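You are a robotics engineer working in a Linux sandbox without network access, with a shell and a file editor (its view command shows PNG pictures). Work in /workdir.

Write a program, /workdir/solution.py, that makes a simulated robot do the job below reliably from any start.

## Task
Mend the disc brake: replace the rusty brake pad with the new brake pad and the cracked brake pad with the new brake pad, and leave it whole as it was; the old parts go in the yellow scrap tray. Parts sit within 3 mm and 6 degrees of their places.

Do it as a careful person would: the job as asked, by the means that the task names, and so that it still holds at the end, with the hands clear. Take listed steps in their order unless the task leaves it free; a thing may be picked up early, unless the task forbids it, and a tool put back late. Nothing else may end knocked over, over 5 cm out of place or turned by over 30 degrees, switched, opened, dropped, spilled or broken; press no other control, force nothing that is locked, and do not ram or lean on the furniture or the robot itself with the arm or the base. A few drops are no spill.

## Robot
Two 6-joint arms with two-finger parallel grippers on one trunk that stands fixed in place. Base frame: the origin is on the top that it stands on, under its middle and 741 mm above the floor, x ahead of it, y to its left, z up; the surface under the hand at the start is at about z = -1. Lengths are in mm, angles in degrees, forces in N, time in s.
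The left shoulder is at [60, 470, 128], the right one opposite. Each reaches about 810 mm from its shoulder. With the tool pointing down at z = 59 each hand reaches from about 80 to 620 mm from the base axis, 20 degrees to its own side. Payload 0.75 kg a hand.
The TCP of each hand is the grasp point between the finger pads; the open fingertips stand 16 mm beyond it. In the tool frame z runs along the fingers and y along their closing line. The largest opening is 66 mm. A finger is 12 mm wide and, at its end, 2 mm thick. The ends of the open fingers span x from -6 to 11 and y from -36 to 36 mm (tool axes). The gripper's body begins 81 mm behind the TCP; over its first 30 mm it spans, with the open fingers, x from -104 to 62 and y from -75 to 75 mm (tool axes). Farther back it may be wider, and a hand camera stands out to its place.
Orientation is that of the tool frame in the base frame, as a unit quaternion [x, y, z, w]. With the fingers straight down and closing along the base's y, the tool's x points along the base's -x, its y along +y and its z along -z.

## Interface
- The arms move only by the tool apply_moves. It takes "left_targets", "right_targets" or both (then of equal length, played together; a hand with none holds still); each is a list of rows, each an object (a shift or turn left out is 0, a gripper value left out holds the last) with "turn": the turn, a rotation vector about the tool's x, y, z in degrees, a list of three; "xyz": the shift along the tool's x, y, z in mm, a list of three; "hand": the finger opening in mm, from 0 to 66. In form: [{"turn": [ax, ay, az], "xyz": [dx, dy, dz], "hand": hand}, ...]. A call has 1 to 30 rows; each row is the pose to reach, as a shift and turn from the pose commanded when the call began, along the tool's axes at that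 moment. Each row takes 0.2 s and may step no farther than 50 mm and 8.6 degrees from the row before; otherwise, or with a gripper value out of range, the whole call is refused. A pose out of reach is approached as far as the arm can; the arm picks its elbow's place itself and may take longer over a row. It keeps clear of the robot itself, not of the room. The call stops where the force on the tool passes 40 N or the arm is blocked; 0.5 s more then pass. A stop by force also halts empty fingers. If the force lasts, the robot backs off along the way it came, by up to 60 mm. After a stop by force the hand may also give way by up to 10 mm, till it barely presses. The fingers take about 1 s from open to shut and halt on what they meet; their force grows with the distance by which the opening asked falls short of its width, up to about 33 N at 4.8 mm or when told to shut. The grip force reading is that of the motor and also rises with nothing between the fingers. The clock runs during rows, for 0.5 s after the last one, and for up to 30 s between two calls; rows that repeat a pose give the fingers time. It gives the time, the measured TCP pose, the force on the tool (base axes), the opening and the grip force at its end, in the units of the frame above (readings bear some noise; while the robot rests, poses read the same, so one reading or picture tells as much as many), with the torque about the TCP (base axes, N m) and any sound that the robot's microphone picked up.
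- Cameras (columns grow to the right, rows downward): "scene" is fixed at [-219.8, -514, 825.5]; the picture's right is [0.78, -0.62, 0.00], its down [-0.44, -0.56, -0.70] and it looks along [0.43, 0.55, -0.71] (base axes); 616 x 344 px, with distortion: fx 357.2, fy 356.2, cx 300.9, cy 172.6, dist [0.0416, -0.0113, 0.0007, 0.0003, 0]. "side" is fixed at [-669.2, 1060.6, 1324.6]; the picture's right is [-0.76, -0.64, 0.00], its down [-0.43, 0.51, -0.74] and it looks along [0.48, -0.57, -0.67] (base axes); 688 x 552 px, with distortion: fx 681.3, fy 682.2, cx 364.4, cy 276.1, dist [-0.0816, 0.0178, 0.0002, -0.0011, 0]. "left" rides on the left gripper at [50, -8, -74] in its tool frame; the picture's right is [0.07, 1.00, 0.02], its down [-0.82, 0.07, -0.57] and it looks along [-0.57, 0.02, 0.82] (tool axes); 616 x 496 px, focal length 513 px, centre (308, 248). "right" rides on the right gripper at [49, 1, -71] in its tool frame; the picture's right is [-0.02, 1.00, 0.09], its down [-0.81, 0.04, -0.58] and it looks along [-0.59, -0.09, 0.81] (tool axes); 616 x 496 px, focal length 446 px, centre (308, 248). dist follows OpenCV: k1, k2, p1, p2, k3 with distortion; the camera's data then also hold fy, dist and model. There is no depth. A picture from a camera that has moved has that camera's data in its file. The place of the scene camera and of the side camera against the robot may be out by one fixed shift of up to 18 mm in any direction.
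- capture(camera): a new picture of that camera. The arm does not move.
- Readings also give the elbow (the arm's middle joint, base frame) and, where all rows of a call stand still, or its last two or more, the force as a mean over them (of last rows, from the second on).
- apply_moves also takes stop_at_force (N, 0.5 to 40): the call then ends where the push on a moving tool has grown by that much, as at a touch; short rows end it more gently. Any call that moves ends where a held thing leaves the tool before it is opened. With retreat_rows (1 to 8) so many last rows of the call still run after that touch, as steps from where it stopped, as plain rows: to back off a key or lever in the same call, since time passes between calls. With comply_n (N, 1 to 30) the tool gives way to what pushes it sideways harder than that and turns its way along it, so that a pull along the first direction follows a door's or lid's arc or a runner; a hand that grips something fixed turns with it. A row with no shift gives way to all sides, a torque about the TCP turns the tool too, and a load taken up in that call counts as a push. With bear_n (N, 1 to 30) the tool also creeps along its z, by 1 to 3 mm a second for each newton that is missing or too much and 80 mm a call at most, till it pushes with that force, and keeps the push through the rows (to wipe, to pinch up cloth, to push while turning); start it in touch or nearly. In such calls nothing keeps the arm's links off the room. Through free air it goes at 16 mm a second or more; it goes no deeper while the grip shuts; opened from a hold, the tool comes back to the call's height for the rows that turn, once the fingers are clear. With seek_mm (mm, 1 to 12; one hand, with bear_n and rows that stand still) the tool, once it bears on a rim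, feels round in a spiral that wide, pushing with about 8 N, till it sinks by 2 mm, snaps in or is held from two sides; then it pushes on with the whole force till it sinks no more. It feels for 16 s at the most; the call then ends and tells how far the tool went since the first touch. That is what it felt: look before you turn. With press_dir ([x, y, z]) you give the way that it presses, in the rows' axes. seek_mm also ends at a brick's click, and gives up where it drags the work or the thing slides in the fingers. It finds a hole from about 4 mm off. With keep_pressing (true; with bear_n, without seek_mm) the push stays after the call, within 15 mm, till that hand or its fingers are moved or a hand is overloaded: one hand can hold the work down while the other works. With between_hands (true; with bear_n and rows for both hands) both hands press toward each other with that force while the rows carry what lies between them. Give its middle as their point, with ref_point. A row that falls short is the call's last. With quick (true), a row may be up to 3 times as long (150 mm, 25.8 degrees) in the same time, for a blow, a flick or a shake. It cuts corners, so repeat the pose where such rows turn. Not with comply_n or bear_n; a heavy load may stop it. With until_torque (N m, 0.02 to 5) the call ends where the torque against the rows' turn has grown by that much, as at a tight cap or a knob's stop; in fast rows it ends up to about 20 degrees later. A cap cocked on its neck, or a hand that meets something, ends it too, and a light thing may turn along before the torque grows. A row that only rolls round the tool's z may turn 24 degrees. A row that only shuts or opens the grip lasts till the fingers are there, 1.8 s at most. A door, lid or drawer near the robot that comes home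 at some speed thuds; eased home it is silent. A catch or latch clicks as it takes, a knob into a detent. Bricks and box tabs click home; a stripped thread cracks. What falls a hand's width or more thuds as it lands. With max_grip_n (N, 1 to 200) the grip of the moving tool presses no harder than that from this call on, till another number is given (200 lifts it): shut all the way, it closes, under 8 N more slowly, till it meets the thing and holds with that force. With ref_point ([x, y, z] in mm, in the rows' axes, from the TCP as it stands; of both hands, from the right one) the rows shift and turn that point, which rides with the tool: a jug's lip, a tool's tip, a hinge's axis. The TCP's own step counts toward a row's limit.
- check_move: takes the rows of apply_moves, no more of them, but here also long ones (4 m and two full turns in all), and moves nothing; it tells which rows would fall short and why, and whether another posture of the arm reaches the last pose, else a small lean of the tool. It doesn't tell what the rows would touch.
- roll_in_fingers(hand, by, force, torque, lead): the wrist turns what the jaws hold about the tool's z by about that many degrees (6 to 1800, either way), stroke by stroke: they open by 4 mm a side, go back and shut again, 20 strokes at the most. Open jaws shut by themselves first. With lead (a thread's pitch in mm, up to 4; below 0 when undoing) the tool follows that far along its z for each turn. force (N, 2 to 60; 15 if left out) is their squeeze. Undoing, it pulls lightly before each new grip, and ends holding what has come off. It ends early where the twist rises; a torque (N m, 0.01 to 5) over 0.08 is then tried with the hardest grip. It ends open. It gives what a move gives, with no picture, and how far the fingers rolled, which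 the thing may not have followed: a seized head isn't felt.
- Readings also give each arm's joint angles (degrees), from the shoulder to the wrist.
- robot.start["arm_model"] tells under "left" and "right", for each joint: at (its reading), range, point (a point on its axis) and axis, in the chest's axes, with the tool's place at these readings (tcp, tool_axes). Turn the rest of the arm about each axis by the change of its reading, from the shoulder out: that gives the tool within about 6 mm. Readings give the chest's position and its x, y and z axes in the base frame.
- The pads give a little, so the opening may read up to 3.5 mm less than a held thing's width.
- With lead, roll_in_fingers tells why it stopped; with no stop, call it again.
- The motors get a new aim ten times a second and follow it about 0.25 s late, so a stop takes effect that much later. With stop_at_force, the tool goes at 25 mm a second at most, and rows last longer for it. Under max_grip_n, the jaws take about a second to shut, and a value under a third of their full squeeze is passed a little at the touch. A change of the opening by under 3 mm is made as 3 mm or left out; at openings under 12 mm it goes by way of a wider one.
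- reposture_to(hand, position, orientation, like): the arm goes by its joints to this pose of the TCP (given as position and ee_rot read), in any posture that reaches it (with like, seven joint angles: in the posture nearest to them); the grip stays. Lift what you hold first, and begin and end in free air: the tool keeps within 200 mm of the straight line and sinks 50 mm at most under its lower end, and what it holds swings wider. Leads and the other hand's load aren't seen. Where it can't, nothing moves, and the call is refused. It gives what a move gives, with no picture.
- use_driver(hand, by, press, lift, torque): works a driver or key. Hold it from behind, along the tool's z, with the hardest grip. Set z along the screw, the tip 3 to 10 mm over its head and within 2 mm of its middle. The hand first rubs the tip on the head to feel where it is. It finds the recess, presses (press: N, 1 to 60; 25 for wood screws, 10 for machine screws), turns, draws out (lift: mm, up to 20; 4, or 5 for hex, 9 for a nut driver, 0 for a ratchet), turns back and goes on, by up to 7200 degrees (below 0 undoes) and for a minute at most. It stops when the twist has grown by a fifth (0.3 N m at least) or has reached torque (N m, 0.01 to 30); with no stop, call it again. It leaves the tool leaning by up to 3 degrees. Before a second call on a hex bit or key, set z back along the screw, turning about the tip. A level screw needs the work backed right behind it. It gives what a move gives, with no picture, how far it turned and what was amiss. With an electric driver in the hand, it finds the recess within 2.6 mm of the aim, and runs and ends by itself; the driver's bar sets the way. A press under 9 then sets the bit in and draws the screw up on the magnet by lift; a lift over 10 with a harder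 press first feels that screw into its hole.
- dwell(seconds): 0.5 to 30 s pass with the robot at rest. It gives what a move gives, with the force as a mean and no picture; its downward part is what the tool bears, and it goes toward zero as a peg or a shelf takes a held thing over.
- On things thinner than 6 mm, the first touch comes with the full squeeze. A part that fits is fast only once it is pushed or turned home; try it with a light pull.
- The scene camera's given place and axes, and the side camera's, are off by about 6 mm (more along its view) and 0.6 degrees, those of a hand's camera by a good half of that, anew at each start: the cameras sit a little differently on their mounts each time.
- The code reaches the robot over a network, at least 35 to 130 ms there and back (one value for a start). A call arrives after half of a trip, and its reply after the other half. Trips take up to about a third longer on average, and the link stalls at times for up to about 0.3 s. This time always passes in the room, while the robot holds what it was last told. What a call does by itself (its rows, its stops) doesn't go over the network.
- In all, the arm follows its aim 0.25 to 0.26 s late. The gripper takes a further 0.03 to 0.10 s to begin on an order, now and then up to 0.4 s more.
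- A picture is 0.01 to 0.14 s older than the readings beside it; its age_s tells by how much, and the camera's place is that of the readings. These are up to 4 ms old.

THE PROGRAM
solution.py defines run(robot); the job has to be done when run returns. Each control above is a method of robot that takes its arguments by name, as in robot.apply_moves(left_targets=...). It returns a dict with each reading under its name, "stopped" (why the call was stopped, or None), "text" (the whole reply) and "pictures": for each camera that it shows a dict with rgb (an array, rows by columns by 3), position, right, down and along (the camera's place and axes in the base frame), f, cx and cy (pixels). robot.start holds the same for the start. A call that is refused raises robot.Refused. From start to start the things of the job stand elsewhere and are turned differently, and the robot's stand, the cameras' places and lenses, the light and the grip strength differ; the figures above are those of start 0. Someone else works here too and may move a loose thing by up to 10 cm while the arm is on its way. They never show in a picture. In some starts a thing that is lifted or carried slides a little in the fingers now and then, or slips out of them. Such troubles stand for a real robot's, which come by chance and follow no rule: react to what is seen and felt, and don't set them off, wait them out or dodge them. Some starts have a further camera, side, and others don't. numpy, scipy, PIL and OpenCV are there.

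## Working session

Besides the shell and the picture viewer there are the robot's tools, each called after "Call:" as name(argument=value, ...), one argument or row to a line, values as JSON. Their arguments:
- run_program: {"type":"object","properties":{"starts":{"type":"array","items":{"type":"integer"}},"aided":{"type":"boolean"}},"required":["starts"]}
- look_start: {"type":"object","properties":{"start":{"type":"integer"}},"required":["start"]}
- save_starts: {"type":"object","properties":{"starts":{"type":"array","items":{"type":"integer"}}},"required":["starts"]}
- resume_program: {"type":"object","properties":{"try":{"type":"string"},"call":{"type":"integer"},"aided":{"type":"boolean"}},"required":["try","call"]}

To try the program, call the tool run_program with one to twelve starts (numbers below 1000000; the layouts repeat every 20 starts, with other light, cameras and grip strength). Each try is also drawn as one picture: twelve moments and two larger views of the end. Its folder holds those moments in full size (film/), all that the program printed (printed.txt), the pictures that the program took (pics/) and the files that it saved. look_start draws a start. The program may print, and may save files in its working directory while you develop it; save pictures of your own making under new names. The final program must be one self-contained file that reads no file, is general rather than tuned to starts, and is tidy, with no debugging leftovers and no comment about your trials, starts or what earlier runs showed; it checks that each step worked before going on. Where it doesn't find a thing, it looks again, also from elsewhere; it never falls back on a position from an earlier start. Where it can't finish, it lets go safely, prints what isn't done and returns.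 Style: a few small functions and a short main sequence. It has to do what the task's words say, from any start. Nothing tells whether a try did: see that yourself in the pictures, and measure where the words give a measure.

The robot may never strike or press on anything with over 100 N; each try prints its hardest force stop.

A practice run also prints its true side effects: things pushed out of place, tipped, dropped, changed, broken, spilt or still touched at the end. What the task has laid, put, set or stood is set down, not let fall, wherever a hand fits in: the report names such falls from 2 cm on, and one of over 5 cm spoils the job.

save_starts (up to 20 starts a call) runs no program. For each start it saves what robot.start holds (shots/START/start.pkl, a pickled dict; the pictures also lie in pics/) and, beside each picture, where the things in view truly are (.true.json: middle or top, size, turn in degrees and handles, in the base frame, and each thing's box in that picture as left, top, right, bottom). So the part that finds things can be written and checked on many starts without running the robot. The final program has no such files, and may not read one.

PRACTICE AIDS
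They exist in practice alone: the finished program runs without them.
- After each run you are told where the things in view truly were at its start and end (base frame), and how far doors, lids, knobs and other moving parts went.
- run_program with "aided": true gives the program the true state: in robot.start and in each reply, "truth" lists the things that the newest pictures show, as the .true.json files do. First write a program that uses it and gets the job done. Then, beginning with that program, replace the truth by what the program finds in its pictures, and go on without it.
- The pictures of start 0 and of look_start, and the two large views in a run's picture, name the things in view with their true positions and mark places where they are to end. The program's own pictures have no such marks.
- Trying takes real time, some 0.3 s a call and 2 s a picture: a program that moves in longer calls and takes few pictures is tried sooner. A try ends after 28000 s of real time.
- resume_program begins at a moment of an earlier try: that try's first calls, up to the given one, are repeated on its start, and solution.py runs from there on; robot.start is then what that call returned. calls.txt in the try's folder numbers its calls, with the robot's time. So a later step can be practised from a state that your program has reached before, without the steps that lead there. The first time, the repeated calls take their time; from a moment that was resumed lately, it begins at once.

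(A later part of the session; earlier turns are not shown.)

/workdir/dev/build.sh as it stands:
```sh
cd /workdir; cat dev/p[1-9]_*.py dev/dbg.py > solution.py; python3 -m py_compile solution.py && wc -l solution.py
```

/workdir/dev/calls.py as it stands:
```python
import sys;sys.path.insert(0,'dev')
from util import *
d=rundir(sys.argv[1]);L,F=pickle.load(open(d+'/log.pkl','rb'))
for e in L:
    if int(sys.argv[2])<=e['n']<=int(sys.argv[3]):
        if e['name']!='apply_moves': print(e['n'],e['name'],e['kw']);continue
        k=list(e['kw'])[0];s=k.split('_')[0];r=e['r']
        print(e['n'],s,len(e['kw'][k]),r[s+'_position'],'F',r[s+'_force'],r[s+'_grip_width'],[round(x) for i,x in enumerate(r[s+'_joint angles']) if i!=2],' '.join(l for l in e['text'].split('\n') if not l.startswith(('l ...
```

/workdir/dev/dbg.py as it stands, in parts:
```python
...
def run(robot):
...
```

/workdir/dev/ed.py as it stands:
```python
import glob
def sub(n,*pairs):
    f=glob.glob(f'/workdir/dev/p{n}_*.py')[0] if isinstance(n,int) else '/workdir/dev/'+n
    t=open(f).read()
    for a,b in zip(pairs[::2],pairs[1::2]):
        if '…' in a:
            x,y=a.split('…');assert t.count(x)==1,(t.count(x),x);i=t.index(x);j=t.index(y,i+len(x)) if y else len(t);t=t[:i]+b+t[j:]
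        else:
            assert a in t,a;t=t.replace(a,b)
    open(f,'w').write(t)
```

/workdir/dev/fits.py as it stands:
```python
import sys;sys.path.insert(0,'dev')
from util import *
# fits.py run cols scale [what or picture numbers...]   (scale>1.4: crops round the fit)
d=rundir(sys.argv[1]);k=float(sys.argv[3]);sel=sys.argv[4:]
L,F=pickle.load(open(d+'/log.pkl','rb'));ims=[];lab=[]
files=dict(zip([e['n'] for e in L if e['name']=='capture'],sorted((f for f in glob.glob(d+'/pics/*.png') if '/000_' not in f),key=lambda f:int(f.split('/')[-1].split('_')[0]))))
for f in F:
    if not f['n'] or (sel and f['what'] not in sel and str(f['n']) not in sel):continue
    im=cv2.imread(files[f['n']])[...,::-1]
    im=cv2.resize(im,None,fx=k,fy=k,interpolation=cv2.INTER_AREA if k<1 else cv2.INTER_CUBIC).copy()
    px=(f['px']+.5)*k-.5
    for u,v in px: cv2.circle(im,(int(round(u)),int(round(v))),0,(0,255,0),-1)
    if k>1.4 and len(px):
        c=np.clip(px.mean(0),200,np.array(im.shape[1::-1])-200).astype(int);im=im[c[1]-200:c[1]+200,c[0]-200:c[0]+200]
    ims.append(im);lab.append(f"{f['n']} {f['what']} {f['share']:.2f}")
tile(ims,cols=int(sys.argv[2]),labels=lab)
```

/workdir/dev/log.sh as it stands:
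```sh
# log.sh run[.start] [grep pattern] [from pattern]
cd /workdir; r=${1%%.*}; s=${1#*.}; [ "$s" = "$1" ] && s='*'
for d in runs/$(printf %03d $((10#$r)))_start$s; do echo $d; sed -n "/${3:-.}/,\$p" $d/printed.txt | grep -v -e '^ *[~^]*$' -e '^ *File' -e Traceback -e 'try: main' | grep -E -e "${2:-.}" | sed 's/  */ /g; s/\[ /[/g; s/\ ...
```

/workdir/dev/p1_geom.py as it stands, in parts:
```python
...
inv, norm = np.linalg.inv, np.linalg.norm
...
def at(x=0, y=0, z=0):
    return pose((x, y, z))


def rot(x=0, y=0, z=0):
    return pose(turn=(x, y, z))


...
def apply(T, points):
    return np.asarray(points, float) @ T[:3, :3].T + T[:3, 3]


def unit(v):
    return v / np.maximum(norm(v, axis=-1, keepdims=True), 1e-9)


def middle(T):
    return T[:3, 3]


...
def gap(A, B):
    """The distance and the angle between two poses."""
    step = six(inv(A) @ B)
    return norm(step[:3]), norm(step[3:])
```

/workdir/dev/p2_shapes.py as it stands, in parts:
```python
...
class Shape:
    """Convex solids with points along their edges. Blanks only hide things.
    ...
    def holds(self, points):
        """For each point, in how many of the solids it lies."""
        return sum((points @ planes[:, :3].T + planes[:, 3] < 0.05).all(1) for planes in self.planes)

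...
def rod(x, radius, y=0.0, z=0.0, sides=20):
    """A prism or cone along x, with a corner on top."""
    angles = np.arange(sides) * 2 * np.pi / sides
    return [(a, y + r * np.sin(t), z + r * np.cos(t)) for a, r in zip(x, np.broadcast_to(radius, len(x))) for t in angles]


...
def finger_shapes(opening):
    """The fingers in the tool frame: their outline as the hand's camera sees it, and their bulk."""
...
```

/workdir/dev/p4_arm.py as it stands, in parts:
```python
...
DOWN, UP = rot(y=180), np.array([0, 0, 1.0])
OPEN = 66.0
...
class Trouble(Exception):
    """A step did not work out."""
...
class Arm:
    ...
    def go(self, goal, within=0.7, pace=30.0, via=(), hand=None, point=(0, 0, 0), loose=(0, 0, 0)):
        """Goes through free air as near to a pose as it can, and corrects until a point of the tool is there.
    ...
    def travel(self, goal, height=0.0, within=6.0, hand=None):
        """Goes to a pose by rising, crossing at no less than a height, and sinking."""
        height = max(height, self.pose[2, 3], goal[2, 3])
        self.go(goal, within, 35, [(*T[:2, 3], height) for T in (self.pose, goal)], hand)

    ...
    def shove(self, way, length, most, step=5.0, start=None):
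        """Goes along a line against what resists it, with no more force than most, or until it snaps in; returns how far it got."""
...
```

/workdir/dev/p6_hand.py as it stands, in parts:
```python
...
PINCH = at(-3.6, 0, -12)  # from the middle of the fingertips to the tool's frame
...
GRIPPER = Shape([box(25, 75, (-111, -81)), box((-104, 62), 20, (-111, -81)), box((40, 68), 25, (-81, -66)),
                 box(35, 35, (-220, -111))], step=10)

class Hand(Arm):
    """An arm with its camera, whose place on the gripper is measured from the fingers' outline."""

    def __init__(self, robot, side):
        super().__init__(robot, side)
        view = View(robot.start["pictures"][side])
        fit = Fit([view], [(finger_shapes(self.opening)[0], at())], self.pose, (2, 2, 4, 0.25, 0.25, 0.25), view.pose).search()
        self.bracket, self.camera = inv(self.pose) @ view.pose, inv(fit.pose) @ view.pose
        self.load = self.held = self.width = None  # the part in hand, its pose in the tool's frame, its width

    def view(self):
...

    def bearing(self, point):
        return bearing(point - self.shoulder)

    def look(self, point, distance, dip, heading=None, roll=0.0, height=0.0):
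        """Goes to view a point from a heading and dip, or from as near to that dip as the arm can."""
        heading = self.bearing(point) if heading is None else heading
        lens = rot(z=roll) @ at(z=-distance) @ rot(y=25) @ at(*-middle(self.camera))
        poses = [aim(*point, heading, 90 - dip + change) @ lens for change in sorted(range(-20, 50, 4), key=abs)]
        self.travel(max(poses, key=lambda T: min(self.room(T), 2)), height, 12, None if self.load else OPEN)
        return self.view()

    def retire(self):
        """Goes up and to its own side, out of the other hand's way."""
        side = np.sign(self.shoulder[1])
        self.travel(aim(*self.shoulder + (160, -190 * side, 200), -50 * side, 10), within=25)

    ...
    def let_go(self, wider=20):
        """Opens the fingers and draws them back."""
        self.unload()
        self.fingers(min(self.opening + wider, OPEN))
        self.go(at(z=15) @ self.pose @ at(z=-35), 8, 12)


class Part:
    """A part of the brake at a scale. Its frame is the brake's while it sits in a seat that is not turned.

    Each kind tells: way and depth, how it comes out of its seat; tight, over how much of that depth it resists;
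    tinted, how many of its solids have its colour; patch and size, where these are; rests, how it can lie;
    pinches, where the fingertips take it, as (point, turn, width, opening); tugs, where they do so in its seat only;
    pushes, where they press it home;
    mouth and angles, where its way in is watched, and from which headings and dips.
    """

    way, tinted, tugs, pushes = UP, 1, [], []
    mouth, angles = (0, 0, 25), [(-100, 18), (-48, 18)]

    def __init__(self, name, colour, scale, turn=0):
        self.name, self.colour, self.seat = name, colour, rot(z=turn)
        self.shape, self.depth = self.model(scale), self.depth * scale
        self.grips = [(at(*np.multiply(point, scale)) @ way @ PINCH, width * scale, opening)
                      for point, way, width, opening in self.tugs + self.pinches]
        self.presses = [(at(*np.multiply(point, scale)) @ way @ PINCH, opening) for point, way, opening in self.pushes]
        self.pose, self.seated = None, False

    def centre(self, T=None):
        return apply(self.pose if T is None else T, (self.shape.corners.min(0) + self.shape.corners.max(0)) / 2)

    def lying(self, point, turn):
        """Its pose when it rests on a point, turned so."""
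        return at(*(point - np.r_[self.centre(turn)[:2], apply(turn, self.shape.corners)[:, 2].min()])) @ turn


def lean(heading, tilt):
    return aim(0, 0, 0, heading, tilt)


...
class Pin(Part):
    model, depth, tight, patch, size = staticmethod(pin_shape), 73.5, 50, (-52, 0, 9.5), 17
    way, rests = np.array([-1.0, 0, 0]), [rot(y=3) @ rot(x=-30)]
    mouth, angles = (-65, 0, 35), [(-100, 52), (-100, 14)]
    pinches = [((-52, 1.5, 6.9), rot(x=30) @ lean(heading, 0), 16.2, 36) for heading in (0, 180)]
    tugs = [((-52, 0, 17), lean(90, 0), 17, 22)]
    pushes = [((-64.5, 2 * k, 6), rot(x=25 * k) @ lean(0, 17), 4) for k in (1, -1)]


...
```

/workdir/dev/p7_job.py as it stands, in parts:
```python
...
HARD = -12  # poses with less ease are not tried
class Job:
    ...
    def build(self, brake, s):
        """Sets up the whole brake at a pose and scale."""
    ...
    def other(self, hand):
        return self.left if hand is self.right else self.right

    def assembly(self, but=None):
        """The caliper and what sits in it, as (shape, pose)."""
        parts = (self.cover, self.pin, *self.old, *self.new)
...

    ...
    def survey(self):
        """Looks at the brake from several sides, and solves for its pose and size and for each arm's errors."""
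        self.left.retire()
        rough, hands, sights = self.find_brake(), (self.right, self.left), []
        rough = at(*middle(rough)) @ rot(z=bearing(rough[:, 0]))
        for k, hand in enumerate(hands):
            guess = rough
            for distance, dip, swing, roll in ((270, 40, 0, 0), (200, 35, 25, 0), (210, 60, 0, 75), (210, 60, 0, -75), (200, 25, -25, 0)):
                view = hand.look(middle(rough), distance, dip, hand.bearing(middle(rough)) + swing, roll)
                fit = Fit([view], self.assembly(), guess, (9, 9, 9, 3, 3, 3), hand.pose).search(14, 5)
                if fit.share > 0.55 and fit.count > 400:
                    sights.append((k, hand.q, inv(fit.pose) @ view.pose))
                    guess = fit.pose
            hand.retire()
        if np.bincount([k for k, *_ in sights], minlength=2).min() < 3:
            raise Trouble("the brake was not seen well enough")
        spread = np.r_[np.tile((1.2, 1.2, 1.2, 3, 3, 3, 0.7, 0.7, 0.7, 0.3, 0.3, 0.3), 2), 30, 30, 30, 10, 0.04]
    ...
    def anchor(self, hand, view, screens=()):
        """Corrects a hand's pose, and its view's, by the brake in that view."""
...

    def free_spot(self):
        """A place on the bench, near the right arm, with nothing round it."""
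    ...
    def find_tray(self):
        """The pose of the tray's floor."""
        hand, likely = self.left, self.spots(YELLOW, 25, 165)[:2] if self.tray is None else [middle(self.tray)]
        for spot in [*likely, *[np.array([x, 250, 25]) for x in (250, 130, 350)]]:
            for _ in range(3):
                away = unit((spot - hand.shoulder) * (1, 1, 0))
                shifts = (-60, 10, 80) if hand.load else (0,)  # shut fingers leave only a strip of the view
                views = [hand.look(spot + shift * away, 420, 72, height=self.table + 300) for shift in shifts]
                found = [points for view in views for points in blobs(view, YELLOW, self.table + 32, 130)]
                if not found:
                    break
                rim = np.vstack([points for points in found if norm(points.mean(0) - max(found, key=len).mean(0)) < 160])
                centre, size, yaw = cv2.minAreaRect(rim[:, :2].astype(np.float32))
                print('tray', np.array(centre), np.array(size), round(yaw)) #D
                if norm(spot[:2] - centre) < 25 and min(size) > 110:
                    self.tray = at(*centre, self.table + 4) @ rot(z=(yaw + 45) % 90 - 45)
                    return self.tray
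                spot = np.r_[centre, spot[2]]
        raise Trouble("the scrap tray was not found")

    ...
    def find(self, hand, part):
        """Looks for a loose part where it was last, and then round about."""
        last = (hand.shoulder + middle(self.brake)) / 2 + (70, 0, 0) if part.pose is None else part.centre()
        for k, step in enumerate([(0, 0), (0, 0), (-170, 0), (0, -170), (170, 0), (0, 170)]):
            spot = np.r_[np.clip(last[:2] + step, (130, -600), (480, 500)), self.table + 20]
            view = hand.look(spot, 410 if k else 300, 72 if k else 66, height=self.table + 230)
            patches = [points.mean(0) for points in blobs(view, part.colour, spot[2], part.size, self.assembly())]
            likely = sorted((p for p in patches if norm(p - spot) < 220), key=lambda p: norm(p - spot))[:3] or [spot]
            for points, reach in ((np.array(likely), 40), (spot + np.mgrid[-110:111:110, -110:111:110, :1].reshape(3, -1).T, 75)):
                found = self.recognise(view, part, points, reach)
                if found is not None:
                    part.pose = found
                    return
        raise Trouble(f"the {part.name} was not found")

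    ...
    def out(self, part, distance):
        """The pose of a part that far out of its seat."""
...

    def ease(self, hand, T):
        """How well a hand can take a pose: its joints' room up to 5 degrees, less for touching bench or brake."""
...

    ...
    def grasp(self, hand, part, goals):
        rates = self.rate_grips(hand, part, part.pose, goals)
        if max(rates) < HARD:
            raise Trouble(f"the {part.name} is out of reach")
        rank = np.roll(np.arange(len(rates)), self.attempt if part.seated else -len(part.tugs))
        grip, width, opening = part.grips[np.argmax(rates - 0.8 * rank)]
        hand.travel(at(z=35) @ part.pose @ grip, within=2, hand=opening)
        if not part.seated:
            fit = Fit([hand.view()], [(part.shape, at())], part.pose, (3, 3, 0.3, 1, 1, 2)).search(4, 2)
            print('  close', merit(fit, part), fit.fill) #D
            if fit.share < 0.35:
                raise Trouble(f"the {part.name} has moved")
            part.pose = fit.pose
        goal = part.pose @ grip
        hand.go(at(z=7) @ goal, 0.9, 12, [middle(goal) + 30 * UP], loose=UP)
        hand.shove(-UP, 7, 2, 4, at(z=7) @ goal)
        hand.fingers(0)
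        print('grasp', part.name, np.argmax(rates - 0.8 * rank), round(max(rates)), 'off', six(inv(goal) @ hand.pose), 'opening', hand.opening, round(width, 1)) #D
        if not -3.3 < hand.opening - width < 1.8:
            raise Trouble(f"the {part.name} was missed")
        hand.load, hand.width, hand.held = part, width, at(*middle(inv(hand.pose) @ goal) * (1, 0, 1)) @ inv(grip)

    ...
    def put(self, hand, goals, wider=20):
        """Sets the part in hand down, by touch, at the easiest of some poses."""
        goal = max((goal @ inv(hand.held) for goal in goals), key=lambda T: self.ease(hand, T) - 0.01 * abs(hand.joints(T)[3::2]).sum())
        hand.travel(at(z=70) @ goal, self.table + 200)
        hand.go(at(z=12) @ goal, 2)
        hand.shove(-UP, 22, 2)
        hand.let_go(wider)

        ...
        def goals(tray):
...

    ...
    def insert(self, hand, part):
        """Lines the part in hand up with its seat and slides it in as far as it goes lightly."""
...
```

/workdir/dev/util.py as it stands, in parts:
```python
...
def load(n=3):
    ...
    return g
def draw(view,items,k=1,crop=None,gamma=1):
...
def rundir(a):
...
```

```bash
cd /workdir/dev; cat > /tmp/e.py <<'E'
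from ed import sub
sub(6,'''

class Hand(Arm):''','''TRUNK = Shape([apply(rot(y=-90), rod((-20, 55, 120), (66, 66, 45), sides=10)),
               apply(rot(y=-108), rod((60, 600), 40, z=-10, sides=10))], step=100)


class Hand(Arm):''',
'''        heading = self.bearing(point) if heading is None else heading
''','''        heading = self.heading(point) if heading is None else heading
''',
'''    def bearing(self, point):
        return bearing(point - self.shoulder)
''','''    def heading(self, point):
        """The easy way to face a point: outward from the shoulder, but across if the point is near it."""
        way = (point - self.shoulder)[:2]
        return bearing(way) - np.sign(self.shoulder[1]) * np.interp(norm(way), (220, 360), (65, 0))

    def nearest(self, point):
        """The point at the same height that is nearest to one, of those that the camera can well be held over."""
        way = np.maximum(point - self.shoulder, (30, -999, -999)) * (1, 1, 0)
        return np.r_[self.shoulder[:2], point[2]] + unit(way) * np.clip(norm(way), 210, 600)
''',
'''    pinches, where the fingertips…    """
''','''    pinches, where the fingertips take it, as (point, turn, width, opening); draws, the same in its seat; tugs, the same
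    to loosen it first; pushes, where they press it home; rolls, turns about the pin's axis that leave it the same;
    mouth and angles, where its way in is watched, and from which headings and dips.
''',
'way, tinted, tugs, pushes = UP, 1, [], []','way, tinted, draws, tugs, pushes, rolls = UP, 1, [], [], [], [0]',
'''        self.grips = [(at(…        self.presses''','''        self.grips, self.seat_grips, self.first_grips = (
            [(at(*np.multiply(point, scale)) @ way @ PINCH, width * scale, opening) for point, way, width, opening in pinches]
            for pinches in (self.pinches, self.draws or self.pinches, self.tugs))
        self.twins = [at(z=9.5 * scale) @ rot(x=roll) @ at(z=-9.5 * scale) for roll in self.rolls]
''',
'''    way, rests = np.array([-1.0, 0, 0]), [rot(y=3) @ rot(x=-30)]''','''    way, rests, rolls = np.array([-1.0, 0, 0]), [rot(y=3) @ rot(x=-30)], [0, 15, -15, 30, -30]''',
'''    pinches = [((-52, 1.5…    pushes = [((-64.5''','''    pinches = [((-52, 1.5, 6.9), rot(x=30) @ lean(heading, tilt), 16.2, 36) for tilt in (0, 30, -30) for heading in (0, 180)]
    draws = [((-35, 1.2, 7.4), rot(x=30) @ lean(0, 0), 7.2, 24)]
    tugs = [((-52, 0, 16), lean(90, 0), 17, 22), pinches[0]]
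''')
sub(7,'hand.bearing(middle(rough)) + swing','hand.heading(middle(rough)) + swing',
'away = unit((spot - hand.shoulder) * (1, 1, 0))','away = rot(z=hand.heading(spot))[:3, 0]',
'spot = np.r_[np.clip(last[:2] + step, (130, -600), (480, 500)), self.table + 20]','spot = hand.nearest(np.r_[last[:2] + step, self.table + 20])',
'''    def ease(self, hand, T):…        hand.travel(at(z=35)''','''    def ease(self, hand, part, T, opening):
        """How well a hand can come down to a pose: its joints' room up to 5 degrees, less for what it would touch."""
        room, body = min(hand.room(T, at(z=60) @ T), 5), apply(T, GRIPPER.points)
        if room < HARD:
            return room
        swept = np.vstack([np.r_[body, apply(T, finger_shapes(opening)[1].corners)] + UP * z for z in (0, 40, 80)])
        touches = sum(np.count_nonzero(shape.holds(apply(inv(X), swept))) for shape, X in [(TRUNK, at()), *self.assembly(part)])
        return room - 2 * max(self.table + 4 - body[:, 2].min(), 0) - 3 * touches

    def eases(self, hand, part, poses, grips):
        """The ease of each grip (columns) of a part at each of some poses (rows)."""
        return np.array([[self.ease(hand, part, T @ grip, opening) for grip, _, opening in grips] for T in poses])

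    def next_goals(self, hand, part, goals):
        """The goals of a loose part or, if no one grip gets it there, poses on the bench that bring it nearer."""
        here = self.eases(hand, part, part.pose @ np.array(part.twins), part.grips).max(0)
        there = self.eases(hand, part, goals, part.grips).max(0)
        if np.minimum(here, there).max() > min(here.max() - 5, -2) or hand is self.left:
            return goals
        spot = self.free_spot()
        poses = np.array([part.lying(spot, rot(z=yaw) @ rest) for rest in part.rests for yaw in range(0, 360, 30)])
        eases = self.eases(hand, part, poses, part.grips)
        for _ in range(3):
            good = np.minimum(eases, there).max(1) > min(there.max() - 3, 0)
            there = eases[good].max(0, initial=HARD)
            if np.minimum(here, there).max() > here.max() - 5:
                return poses[good]
        return goals

    def grasp(self, hand, part, grips, goals):
        """Takes hold of a part with the grip that best suits where it is and one of its goals."""
        poses = [part.pose] if part.seated else part.pose @ np.array(part.twins)
        rates = np.minimum(self.eases(hand, part, poses, grips), self.eases(hand, part, goals, grips).max(0))
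        if rates.max() < HARD:
            raise Trouble(f"the {part.name} is out of reach")
        rank = np.add.outer(range(len(poses)), np.roll(range(len(grips)), self.attempt * part.seated))
        twin, choice = np.unravel_index(np.argmax(rates - 0.8 * rank), rates.shape)
        part.pose, (grip, width, opening) = poses[twin], grips[choice]
''',
'np.argmax(rates - 0.8 * rank), round(max(rates))','twin, choice, round(rates.max())',
'hand.travel(at(z=35) @ part.pose @ grip, within=2, hand=opening)','hand.travel(at(z=35) @ part.pose @ grip, self.table + 220, 2, opening)',
'''    def fetch(self, hand, part, goals):…    def put''','''    def draw(self, hand, part, grips, distance, goals):
        """Draws a part that far out of its seat."""
        way = self.brake[:3, :3] @ part.way
        rest = distance - middle(part.pose - self.out(part, 0)) @ way
        self.grasp(hand, part, grips, goals)
        if hand.shove(way, rest + distance / 5, 30) < rest:
            raise Trouble(f"the {part.name} does not come out")

    def unseat(self, hand, part, goals):
        self.anchor(hand, hand.look(apply(self.brake, (0, 0, 20)), 190, 45, height=self.table + 230))
        if part.tugs and gap(part.pose, self.out(part, 0))[0] < 11:
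            self.draw(hand, part, part.first_grips, 13, [part.pose])
            hand.let_go(10)
        self.draw(hand, part, part.seat_grips, part.depth, goals)
        part.seated = False

    def fetch(self, hand, part, goals):
        """Takes a part up, out of its seat or from where it lies, in a grip that suits one of its goals."""
        self.other(hand).retire()
        for _ in range(5):
            if hand.load:
                return
            aims = goals
            if part.seated:
                self.unseat(hand, part, goals)
            else:
                self.find(hand, part)
                aims = self.next_goals(hand, part, goals)
                self.grasp(hand, part, part.grips, aims)
            hand.go(at(z=30) @ hand.pose, 8, 10)
            if aims is not goals:
                self.put(hand, aims)
        raise Trouble(f"the {part.name} does not lie right")

''',
'self.ease(hand, T) - 0.01','self.ease(hand, hand.load, T, OPEN) - 0.01')
E
PYTHONPATH=. python3 /tmp/e.py; cd ..; bash dev/build.sh; cat > dev/t11.py <<'E'
import sys,time;sys.path.insert(0,'dev')
from util import *
globals().update(load(7))
class R: start=pickle.load(open('/workdir/shots/0/start.pkl','rb'))
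J=Job(R);np.set_printoptions(precision=0)
for x,y,yaw in ((167,-9,11),(231,-100,-15),(335,-6,3),(312,44,11)):
    J.build(at(x,y,133)@rot(z=yaw),1.);print(x,y,yaw);t=time.time()
    print(' cover',J.eases(J.right,J.cover,[J.cover.pose],J.cover.grips)[0,:6]);J.cover.seated=False
    p=J.pin;print(' pin',J.eases(J.right,p,[p.pose],p.first_grips),J.eases(J.right,p,[J.out(p,13),J.out(p,95)],p.seat_grips).T,J.eases(J.right,p,[p.pose,J.out(p,98)],p.grips).ravel());p.seated=False
    for p in J.old: print(' pad',J.eases(J.left,p,[p.pose],p.grips)[0],J.eases(J.right,p,[p.pose],p.grips)[0])
    print(time.time()-t)
E
python3 dev/t11.py | sed 's/\. */ /g'
```

```text
1158 solution.py
167 -9 11
 cover [  5 -19 5 -30 -30 5 ]
 pin [[5 5]] [[5 5]] [  5   5   5  -1  -7   5   5   5 -43   5   5 -55]
 pad [-20 5 -28 5 -35 5 -22 5 5 -40 ] [  5 -20 5 -26 5 -32 -22 -11 -11 -40 ]
 pad [  5 -20 5 -28 5 -35 5 5 5 5 ] [-19 5 -25 5 -30 5 -19 5 5 -19 ]
0 1070399284362793
231 -100 -15
 cover [  5 -2 5 -32 -35 5 ]
 pin [[5 5]] [[5 5]] [  5   5   5  -1  -7   5   5   5   5   5   5 -82]
 pad [-19 4 -20 5 -26 5 5 -19 -19 5 ] [  5 -6 5 -19 5 -38 5 5 5 5 ]
 pad [-19 -19 5 -19 5 -24 -19 5 5 -19 ] [ -6 5 -21 5 -37 5 5 5 5 5 ]
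0 04869222640991211
335 -6 3
 cover [  5 -19 5 -25 -24 5 ]
 pin [[5 5 ]] [[5 5]] [ 5  5  5 -1 -7  5  5  5  5  5  5  5]
 pad [-19 5 -23 5 -29 5 5 -19 -19 5 ] [  5 -19 5 -21 5 -27 5 -19 -19 5 ]
 pad [  5 -19 5 -21 5 -27 -19 5 5 -19 ] [-19 5 -20 5 -25 5 -19 5 5 -19 ]
0 04398226737976074
312 44 11
 cover [  5 -19 5 -22 -22 5 ]
 pin [[-19 5 ]] [[5 5]] [ 5  5  5 -1 -7  5  5  5  5  5  5  5]
 pad [-19 5 -26 5 -33 5 5 -19 -19 5 ] [  5 -19 5 -19 5 -24 5 -19 -19 5 ]
 pad [  5 -19 5 -25 5 -31 -19 5 5 -19 ] [-19 -1 -19 5 -22 5 -19 5 5 -19 ]
0 04447007179260254
```

Call:
run_program(
  starts=[6,0,10,11,14,15],
  aided=true,
)

```text
start 6: the program ran to its end; ended at 834 s after 579 calls; force stops 0; side effects: none; picture: runs/021_start6/film.png
truly, at the start (base frame, mm): new brake pad middle [275.0, -248.0, 50.0], turned -76.0 degrees; new brake pad middle [330.0, -235.0, 50.0], turned -76.0 degrees; pad pin middle [248.0, 13.0, 139.0], turned -76.0 degrees; pad cover middle [259.0, 16.0, 145.0], turned -76.0 degrees; rusty brake pad middle [247.0, 13.0, 136.0], turned -76.0 degrees; cracked brake pad middle [270.0, 19.0, 136.0], turned 104.0 degrees; yellow scrap tray top [181.0, 295.0, 0.0], turned -72.0 degrees; scrap tray middle [181.0, 295.0, 14.0], turned -72.0 degrees; leaflet middle [532.0, 343.0, 134.0], turned -72.0 degrees
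truly, at the end (base frame, mm): new brake pad middle [271.0, 19.0, 136.0], turned 104.0 degrees; new brake pad middle [247.0, 13.0, 136.0], turned -76.0 degrees; pad pin middle [249.0, 13.0, 139.0], turned 104.0 degrees; pad cover middle [259.0, 16.0, 145.0], turned -77.0 degrees; rusty brake pad middle [209.0, 313.0, 7.0], turned 20.0 degrees; cracked brake pad middle [144.0, 293.0, 7.0], turned -159.0 degrees; yellow scrap tray top [181.0, 295.0, 0.0], turned -72.0 degrees; scrap tray middle [181.0, 295.0, 14.0], turned -72.0 degrees; leaflet middle [532.0, 343.0, 134.0], turned -72.0 degrees

start 0: the program ran to its end; ended at 866 s after 634 calls; force stops 0; side effects: none; picture: runs/021_start0/film.png
truly, at the start (base frame, mm): new brake pad middle [168.0, -274.0, 54.0], turned -79.0 degrees; new brake pad middle [224.0, -263.0, 54.0], turned -79.0 degrees; pad pin middle [157.0, -11.0, 144.0], turned -79.0 degrees; pad cover middle [167.0, -9.0, 151.0], turned -79.0 degrees; rusty brake pad middle [155.0, -11.0, 142.0], turned -79.0 degrees; cracked brake pad middle [180.0, -7.0, 142.0], turned 101.0 degrees; yellow scrap tray top [112.0, 254.0, 3.0], turned -76.0 degrees; leaflet middle [378.0, 395.0, 126.0], turned -80.0 degrees; brake cleaner can middle [506.0, 663.0, 108.0], turned -51.0 degrees; hydraulic fluid bottle middle [611.0, -87.0, 103.0], turned -53.0 degrees; scrap tray middle [112.0, 254.0, 16.0], turned -76.0 degrees
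truly, at the end (base frame, mm): new brake pad middle [180.0, -7.0, 142.0], turned 100.0 degrees; new brake pad middle [155.0, -11.0, 142.0], turned -79.0 degrees; pad pin middle [157.0, -11.0, 144.0], turned -79.0 degrees; pad cover middle [167.0, -9.0, 151.0], turned -80.0 degrees; rusty brake pad middle [149.0, 275.0, 10.0], turned -164.0 degrees; cracked brake pad middle [84.0, 254.0, 10.0], turned 12.0 degrees; yellow scrap tray top [113.0, 256.0, 3.0], turned -76.0 degrees; leaflet middle [378.0, 395.0, 126.0], turned -80.0 degrees; scrap tray middle [113.0, 256.0, 16.0], turned -76.0 degrees

start 10: the program ran to its end; ended at 824 s after 614 calls; force stops 0; side effects: none; picture: runs/021_start10/film.png
truly, at the start (base frame, mm): new brake pad middle [191.0, -258.0, 55.0], turned -82.0 degrees; new brake pad middle [249.0, -250.0, 55.0], turned -82.0 degrees; pad pin middle [192.0, 4.0, 147.0], turned -82.0 degrees; pad cover middle [203.0, 6.0, 154.0], turned -82.0 degrees; rusty brake pad middle [191.0, 4.0, 145.0], turned -82.0 degrees; cracked brake pad middle [216.0, 8.0, 145.0], turned 98.0 degrees; yellow scrap tray top [172.0, 268.0, 3.0], turned -91.0 degrees; scrap tray middle [172.0, 268.0, 16.0], turned -91.0 degrees; hydraulic fluid bottle middle [623.0, -17.0, 102.0], turned -105.0 degrees; leaflet middle [493.0, 394.0, 123.0], turned -77.0 degrees
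truly, at the end (base frame, mm): new brake pad middle [216.0, 8.0, 145.0], turned 97.0 degrees; new brake pad middle [191.0, 4.0, 145.0], turned -82.0 degrees; pad pin middle [193.0, 4.0, 147.0], turned -82.0 degrees; pad cover middle [203.0, 6.0, 154.0], turned -83.0 degrees; rusty brake pad middle [208.0, 282.0, 10.0], turned -180.0 degrees; cracked brake pad middle [139.0, 280.0, 10.0], turned 0.0 degrees; yellow scrap tray top [172.0, 269.0, 3.0], turned -91.0 degrees; scrap tray middle [172.0, 269.0, 16.0], turned -91.0 degrees; leaflet middle [493.0, 394.0, 123.0], turned -77.0 degrees

start 11: the program ran to its end; ended at 757 s after 537 calls; force stops 0; side effects: none; picture: runs/021_start11/film.png
truly, at the start (base frame, mm): new brake pad middle [246.0, -322.0, 54.0], turned -93.0 degrees; new brake pad middle [304.0, -326.0, 54.0], turned -93.0 degrees; pad pin middle [298.0, -65.0, 145.0], turned -93.0 degrees; pad cover middle [309.0, -65.0, 152.0], turned -93.0 degrees; rusty brake pad middle [297.0, -65.0, 142.0], turned -93.0 degrees; cracked brake pad middle [322.0, -66.0, 142.0], turned 87.0 degrees; yellow scrap tray top [308.0, 229.0, 3.0], turned -93.0 degrees; scrap tray middle [308.0, 229.0, 16.0], turned -93.0 degrees
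truly, at the end (base frame, mm): new brake pad middle [296.0, -64.0, 142.0], turned -94.0 degrees; new brake pad middle [322.0, -65.0, 142.0], turned 87.0 degrees; pad pin middle [299.0, -65.0, 145.0], turned -93.0 degrees; pad cover middle [309.0, -65.0, 152.0], turned -93.0 degrees; rusty brake pad middle [343.0, 236.0, 10.0], turned -4.0 degrees; cracked brake pad middle [273.0, 234.0, 10.0], turned 171.0 degrees; yellow scrap tray top [308.0, 229.0, 3.0], turned -93.0 degrees; scrap tray middle [308.0, 229.0, 16.0], turned -93.0 degrees

start 14: the program ran to its end; ended at 967 s after 672 calls; force stops 0; side effects: none; picture: runs/021_start14/film.png
truly, at the start (base frame, mm): new brake pad middle [168.0, -267.0, 44.0], turned -87.0 degrees; new brake pad middle [203.0, -270.0, 44.0], turned -85.0 degrees; pad pin middle [191.0, -6.0, 132.0], turned -87.0 degrees; pad cover middle [201.0, -5.0, 138.0], turned -87.0 degrees; rusty brake pad middle [189.0, -6.0, 129.0], turned -87.0 degrees; cracked brake pad middle [213.0, -4.0, 129.0], turned 93.0 degrees; yellow scrap tray top [189.0, 274.0, -6.0], turned -82.0 degrees; leaflet middle [394.0, 287.0, 124.0], turned -84.0 degrees; scrap tray middle [189.0, 274.0, 7.0], turned -82.0 degrees; hydraulic fluid bottle middle [653.0, -120.0, 92.0], turned -67.0 degrees
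truly, at the end (base frame, mm): new brake pad middle [189.0, -5.0, 129.0], turned -87.0 degrees; new brake pad middle [213.0, -4.0, 129.0], turned 93.0 degrees; pad pin middle [191.0, -6.0, 132.0], turned -87.0 degrees; pad cover middle [201.0, -5.0, 138.0], turned -87.0 degrees; rusty brake pad middle [224.0, 285.0, 1.0], turned -170.0 degrees; cracked brake pad middle [157.0, 276.0, 1.0], turned 10.0 degrees; yellow scrap tray top [189.0, 275.0, -6.0], turned -82.0 degrees; leaflet middle [394.0, 287.0, 124.0], turned -84.0 degrees; scrap tray middle [189.0, 275.0, 7.0], turned -82.0 degrees

start 15: the program ran to its end; ended at 886 s after 600 calls; force stops 0; side effects: none; picture: runs/021_start15/film.png
truly, at the start (base frame, mm): new brake pad middle [274.0, -280.0, 47.0], turned -76.0 degrees; new brake pad middle [352.0, -272.0, 47.0], turned -80.0 degrees; pad pin middle [288.0, -19.0, 137.0], turned -80.0 degrees; pad cover middle [299.0, -17.0, 144.0], turned -80.0 degrees; rusty brake pad middle [287.0, -19.0, 134.0], turned -80.0 degrees; cracked brake pad middle [311.0, -15.0, 134.0], turned 100.0 degrees; yellow scrap tray top [255.0, 251.0, -3.0], turned -68.0 degrees; scrap tray middle [255.0, 251.0, 11.0], turned -68.0 degrees; leaflet middle [519.0, 205.0, 123.0], turned -87.0 degrees
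truly, at the end (base frame, mm): new brake pad middle [311.0, -14.0, 134.0], turned 99.0 degrees; new brake pad middle [288.0, -19.0, 134.0], turned -81.0 degrees; pad pin middle [289.0, -19.0, 137.0], turned -80.0 degrees; pad cover middle [445.0, -426.0, 8.0], turned 180.0 degrees; rusty brake pad middle [284.0, 272.0, 3.0], turned 22.0 degrees; cracked brake pad middle [220.0, 248.0, 3.0], turned -158.0 degrees; yellow scrap tray top [255.0, 251.0, -3.0], turned -68.0 degrees; scrap tray middle [255.0, 251.0, 11.0], turned -68.0 degrees; leaflet middle [519.0, 205.0, 123.0], turned -87.0 degrees
```

```bash
cd /workdir; cat > dev/brief.sh <<'E'
# brief.sh run[.start]: only what is out of the ordinary
bash /workdir/dev/log.sh $1 'Setback|!! [cg]|Trouble|Error|Not done|END' | grep -v -E '!! call [0-9]+ (pop|snap) *$' | sed 's/stopped in row . //; s/; the comman[a-z ]*//; s/time_s.*/SHORT/' | cut -c1-130 | awk '{if(/^runs/){n=0; printf "\n%s: ", substr($0,6)} else if(++n<14) printf "%s| ", $0}'; echo
E
bash dev/brief.sh 21
```

```text
021_start0: Setback: the pad pin was missed.|  !! call 242 (left hand): the held thing left the tool| Setback: the cracked pad left the fingers.| END calls 634 time 866.4 cpu 39| 
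021_start10:  !! call 412 (right hand): the held thing left the tool| Setback: the pad pin left the fingers.| END calls 614 time 824.1 cpu 39| 
021_start11: END calls 537 time 757.3 cpu 36| 
021_start14:  !! call 474 (right hand): the arm was blocked (hand on something outside)|  !! call 475 (right hand): the arm was blocked (hand on something outside)|  !! call 476 (right hand): the arm was blocked (hand on something outside)|  !! call 477 (right hand): the arm was blocked (hand on something outside)|  !! call 478 (right hand): the arm was blocked (hand on something outside)|  !! call 479 (right hand): the arm was blocked (hand on something outside)| Setback: the pad cover is not seen in the hand.| Setback: the pad cover is not seen in the hand.| Setback: the pad cover is not seen in the hand.|  !! go left [2.2 -0.9 -0.4] 0.44040149412303364| END calls 672 time 966.5 cpu 45| 
021_start15: Setback: the pad cover has moved.| Setback: the pad cover was missed.| Setback: the pad cover has moved.| Setback: the pad cover was missed.| Setback: the pad cover has moved.| Setback: the pad cover has moved.|  raise Trouble(f"gave up on the {part.name}")| <run_path>.Trouble: gave up on the pad cover| END calls 600 time 885.5 cpu 67| 
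021_start6:  !! call 128 (right hand): the held thing left the tool| Setback: the pad pin left the fingers.| END calls 579 time 834.4 cpu 37| 
```

```bash
cd /workdir; bash dev/log.sh 21.15 'recog|close|grasp|Setb' 'inspect.*pad pin' | head -14; bash dev/log.sh 21.0 . 'grasp pad pin' | grep -v anchor | head -10;  bash dev/log.sh 21.14 . 'inspect.*new front' | grep -v -e anchor -e slack| cut -c1-330 | sed -n '10,60p'
```

```text
runs/021_start15
493 recognise [43.1 4.5 0.2 1 -17.7 9.1] share 0.90 287 fill 0.91 pad cover 82 [400.7 -288.4 34.6] [-0 1 0.3]
497 grasp [-2.8 8.4 -0 -0.9 -0.2 0.7] share 0.17 296 
 close 0.0 0.7463674523732644
Setback: the pad cover has moved.
509 recognise [-8.2 -16.5 5.9 2.7 -4.8 10.1] share 0.71 377 fill 0.72 pad cover 76 [322.9 -294.1 28.7] [1 -0 0.1]
514 grasp [6.1 -2.7 -0.1 2 1.2 -0.5] share 0.57 213 
 close 0.0 0.6587975345970462
grasp pad cover 0 12 5 off [1.5 -0.7 0.9 0.2 0.7 0.3] opening 0.0 31.9
Setback: the pad cover was missed.
533 recognise [40.3 -2.2 -3.3 -3.5 -2.4 -7.5] share 0.52 428 fill 0.61 pad cover 0 [355.4 -285.8 19.7] [1 0.1 0]
533 recognise [25.3 -9.3 0 -0 -4.8 9.6] share 0.74 385 fill 0.99 pad cover 134 [245.2 -307.5 22.9] [1 -0 -0.1]
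538 grasp [-4.9 2.3 -0 -0.1 -0.3 -0.2] share 0.22 206 
 close 0.0 0.9988551803091014
runs/021_start0
grasp pad pin 0 0 5 off [1.2 -3.9 -5.1 0.9 -0.2 0.1] opening 0.0 16.7
Setback: the pad pin was missed.
 at call 84
92 inspect [-0.1 0.2 0.3 -0 0.5 -0.1] share 0.77 610 fill 0.88 pad pin [-0.1 0.2 -0 0 0.5 -0.1]
0.0/4.1 0.8/8.4 
grasp pad pin 0 1 5 off [-0.1 -0.9 1 0 -0.1 -0] opening 14.8 15.9
0.0/0.1 1.7/0.2 3.4/0.1 5.2/0.2 6.9/0.2 8.6/0.3 10.3/0.4 12.0/0.3 13.8/0.5 15.5/6.2 15.2/7.2 16.7/16.3 0.0/5.5 1.6/6.8 
grasp pad pin 0 0 5 off [-2 0.3 -0.9 0.3 -0.2 -0.2] opening 7.0 7.1
0.0/0.2 1.7/0.2 3.4/0.2 5.2/0.3 6.9/0.3 8.6/0.3 10.4/0.3 12.1/0.4 13.8/0.4 15.5/0.5 17.2/8.6 16.2/9.2 17.8/17.0 
 sight [-94.8 1.3 -5.1 -1.8 4.6 2.3] 0.66 0.69
400 sight [-0.4 -1.1 0.2 0.8 -0.1 -0.4] share 0.60 763 
 sight [-75.8 -0.9 -1 -1 -0.7 0.1] 0.60 0.73
0.0/-0.8 0.2/2.6 0.4/5.9 0.7/9.3 0.0/13.9 0.4/18.5 0.5/23.0 0.7/28.0 0.7/29.5 1.9/33.9 2.1/35.8 3.1/37.2 4.4/37.6 5.9/38.4 7.3/38.5 8.0/38.7 8.0/41.4 8.0/43.0 8.0/44.8 8.0/46.1 8.0/47.1 8.0/48.3 8.0/51.7 8.0/53.9 8.0/56.4 8.0/58.3 8.0/60.0 8.0/60.8 8.0/62.3 8.0/64.0 8.0/65.4 8.0/66.5 8.0/68.1 8.0/69.8 
 !! call 447 snap 
8.0/71.8 
452 sight [-0.4 0.2 -0.3 0.2 -0.4 0.1] share 0.76 405 
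 sight [1.5 -0.1 -0 -0.1 -0.2 0.1] 0.76 0.62
0.0/3.3 0.7/3.5 2.3/3.7 3.8/3.8 5.4/3.8 7.1/3.9 8.7/4.0 10.3/4.1 11.9/4.1 13.6/4.0 15.2/4.2 16.8/4.2 18.4/4.2 
 !! call 474 stopped in row 2 (right hand): the arm was blocked (hand on something outside); the comman 
20.1/3.7 
 !! call 475 stopped in row 3 (right hand): the arm was blocked (hand on something outside); the comman 
21.8/3.7 
 !! call 476 stopped in row 3 (right hand): the arm was blocked (hand on something outside); the comman 
23.5/3.7 
 !! call 477 stopped in row 3 (right hand): the arm was blocked (hand on something outside); the comman 
25.2/3.7 
 !! call 478 stopped in row 3 (right hand): the arm was blocked (hand on something outside); the comman 
26.0/3.7 
 !! call 479 stopped in row 3 (right hand): the arm was blocked (hand on something outside); the comman 
26.0/3.8 
486 inspect [0.6 -0.1 0.3 0.4 0.4 0.5] share 0.69 566 fill 0.88 pad pin [0.5 0.4 0.1 0.4 0.4 0.5]
489 recognise [-0.4 0.7 -2.3 -0.1 -0.3 -0.3] share 0.96 380 fill 1.00 pad cover 210 [413 -392.2 6.5] [0 0 1.]
496 grasp [-0 -0.7 0.6 0.2 0.3 -0.1] share 0.94 204 
 close 111.31689361315101 0.988834336395312
0.0/5.1 2.0/8.9 
grasp pad cover 0 0 5 off [3.1 3.5 1 -1.1 0.7 0.7] opening 44.9 45.3
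520 sight [-0.9 0.8 0.2 -1 -0.6 -0.3] share 0.63 374 
520 sight [-0.9 0.8 0.2 -1 -0.6 -0.4] share 0.63 379 
Setback: the pad cover is not seen in the hand.
 at call 520
528 sight [-1.1 0.7 -0.7 0.8 0.3 -2.2] share 0.58 377 
528 sight [-1.2 0.7 -0.6 0.8 0.3 -2.2] share 0.57 378 
Setback: the pad cover is not seen in the hand.
 at call 528
537 sight [-0.5 0.5 -0.6 -1.3 -0.6 -1.1] share 0.67 373 
 sight [-0.4 -0.4 79.5 0.6 0.6 1.2] 0.67 0.99
545 sight [0.4 0.1 -0.2 1.6 -0.3 0.6] share 0.71 660 
 sight [0.6 -0.9 59.1 0.1 -1.3 -1.3] 0.71 0.99
0.0/-1.0 0.5/-0.5 2.5/-0.5 4.0/-0.5 4.0/-1.0 0.9/5.7 
564 sight [-0.3 -0.5 -0.3 0.7 0.7 -0.6] share 0.61 653 
564 sight [-0.3 -0.5 -0.3 0.7 0.8 -0.6] share 0.61 647 
Setback: the pad cover is not seen in the hand.
 at call 564
573 sight [-0.9 0.5 -0.1 -1.3 -0.1 0.3] share 0.70 377 
 sight [-0.6 0.3 78.5 0.2 1.2 0.2] 0.70 0.99
581 sight [1.4 0.5 -0.2 0.9 0.4 -0.1] share 0.68 660 
 sight [-0.4 -0.7 57.8 -0.4 -1 -0.4] 0.68 0.98
 !! go left [2.2 -0.9 -0.4] 0.44040149412303364
0.0/-1.9 1.4/-1.2 3.3/-0.8 4.0/-1.1 4.0/-0.8 0.5/3.9 3.4/7.9 
614 sight [-0.5 -1.2 -0.1 0.8 0.3 -0.6] share 0.68 656 
```

```bash
cd /workdir; python3 dev/fits.py 21.15 4 0.7 493 497 509 514; cp pics/a.png pics/b.png; python3 dev/fits.py 21.14 4 0.7 $(python3 - <<'E'
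import sys;sys.path.insert(0,'dev')
from util import *
L,F=pickle.load(open(rundir('21.14')+'/log.pkl','rb'))
print(*{f['n'] for f in F if f['at']==581 and f['what']=='sight'})
E
); python3 -c "
import cv2,numpy as np
cv2.imwrite('pics/a.png',np.vstack([cv2.imread('pics/b.png'),cv2.imread('pics/a.png')]))"; bash dev/log.sh 21.15 'x' >/dev/null; python3 - <<'E'
import sys;sys.path.insert(0,'/workdir/dev')
from util import *
L,F=pickle.load(open(rundir('21.15')+'/log.pkl','rb'));last=None
for e in L:
    for t in e['r'].get('truth',[]):
        if t['name']=='pad cover' and t['centre']!=last: last=t['centre'];print(e['n'],t['centre'],t['yaw'],t['tilt'],end='; ')
E
bash dev/log.sh 21.14 . '^614 sight' | grep -v anchor | head -14 | cut -c1-250; python3 dev/calls.py 21.0 77 84
```

```text
1 [299.0, -17.0, 144.0] -80.0 0; 46 [299.0, -17.0, 148.0] -80.0 0; 47 [298.0, -17.0, 152.0] -80.0 0; 48 [299.0, -16.0, 157.0] -80.0 0; 49 [299.0, -16.0, 161.0] -80.0 0; 50 [299.0, -16.0, 166.0] -80.0 0; 51 [299.0, -16.0, 170.0] -80.0 0; 52 [300.0, -17.0, 176.0] -81.0 0; 53 [299.0, -17.0, 180.0] -80.0 0; 54 [300.0, -17.0, 186.0] -80.0 0; 55 [300.0, -16.0, 190.0] -80.0 0; 56 [299.0, -17.0, 194.0] -80.0 0; 57 [300.0, -16.0, 200.0] -80.0 0; 58 [300.0, -17.0, 205.0] -81.0 0; 59 [300.0, -17.0, 206.0] -81.0 0; 60 [300.0, -15.0, 212.0] -80.0 1; 61 [300.0, -14.0, 213.0] -80.0 1; 62 [299.0, -14.0, 240.0] -80.0 1; 63 [439.0, -428.0, 81.0] -180.0 1; 64 [439.0, -428.0, 23.0] -180.0 1; 65 [439.0, -429.0, 22.0] 180.0 1; 66 [441.0, -429.0, 24.0] -180.0 0; 67 [441.0, -427.0, 18.0] -180.0 1; 68 [442.0, -426.0, 13.0] 180.0 1; 69 [441.0, -426.0, 9.0] -179.0 1; 70 [444.0, -426.0, 9.0] 180.0 1; 73 [445.0, -426.0, 9.0] 180.0 1; 74 [445.0, -426.0, 8.0] 180.0 0; runs/021_start14
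614 sight [-0.5 -1.2 -0.1 0.8 0.3 -0.6] share 0.68 656 
 sight [1.4 0.2 58.7 -0.4 -0.6 -0.3] 0.68 0.98
0.0/0.8 0.0/5.6 0.0/10.0 0.0/15.7 0.2/20.5 0.3/25.4 0.4/30.4 0.4/36.5 0.0/40.7 0.5/46.0 0.3/50.1 0.8/50.8 3.4/51.0 6.3/51.1 8.0/51.2 8.0/51.1 
643 sight [0.4 -0.3 0.4 -0.3 -0.7 0.1] share 0.80 527 
 sight [0.1 0.4 1.4 1 -0.2 -0] 0.80 0.86
0.0/4.1 0.0/8.3 0.6/8.5 4.1/8.5 7.8/8.5 11.4/8.7 14.9/8.7 
 !! call 662 snap 
18.5/9.7 
671 inspect [-0.1 0 0.1 0.9 -0.1 -0.3] share 0.82 601 fill 0.86 pad cover [-0.1 0.3 0.2 0.9 -0.1 -0.3]
END calls 672 time 966.5 cpu 45
77 right 3 [112.2, -9.8, 171.1] F [-0.2, 0.6, 1.9] 22.4 [84, 20, 74, 0, 84, -17] 
78 right 1 [111.3, -11.3, 170.8] F [0.2, 4.6, 2.2] 22.4 [83, 20, 74, 0, 85, -17] 
79 right 2 [114.4, -11.3, 168.1] F [1.1, 2.3, 3.5] 22.2 [83, 20, 75, 0, 84, -17] 
80 right 3 [114.4, -11.3, 168.2] F [1.5, 3.0, 10.6] 22.6 [83, 20, 75, 0, 84, -17] 
81 right 3 [114.4, -11.3, 168.1] F [0.8, -1.2, 9.9] 22.6 [83, 19, 75, 0, 83, -17] 
82 right 3 [114.3, -11.4, 168.1] F [0.0, -0.9, 8.3] 22.8 [83, 19, 75, 0, 83, -17] 
83 right 1 [114.9, -11.5, 168.2] F [-0.3, -2.2, -1.4] 22.4 [83, 19, 75, 0, 84, -17] 
84 right 5 [115.7, -11.8, 168.4] F [0.0, -3.0, -1.4] 0.0 [83, 19, 75, -1, 84, -17] 
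```

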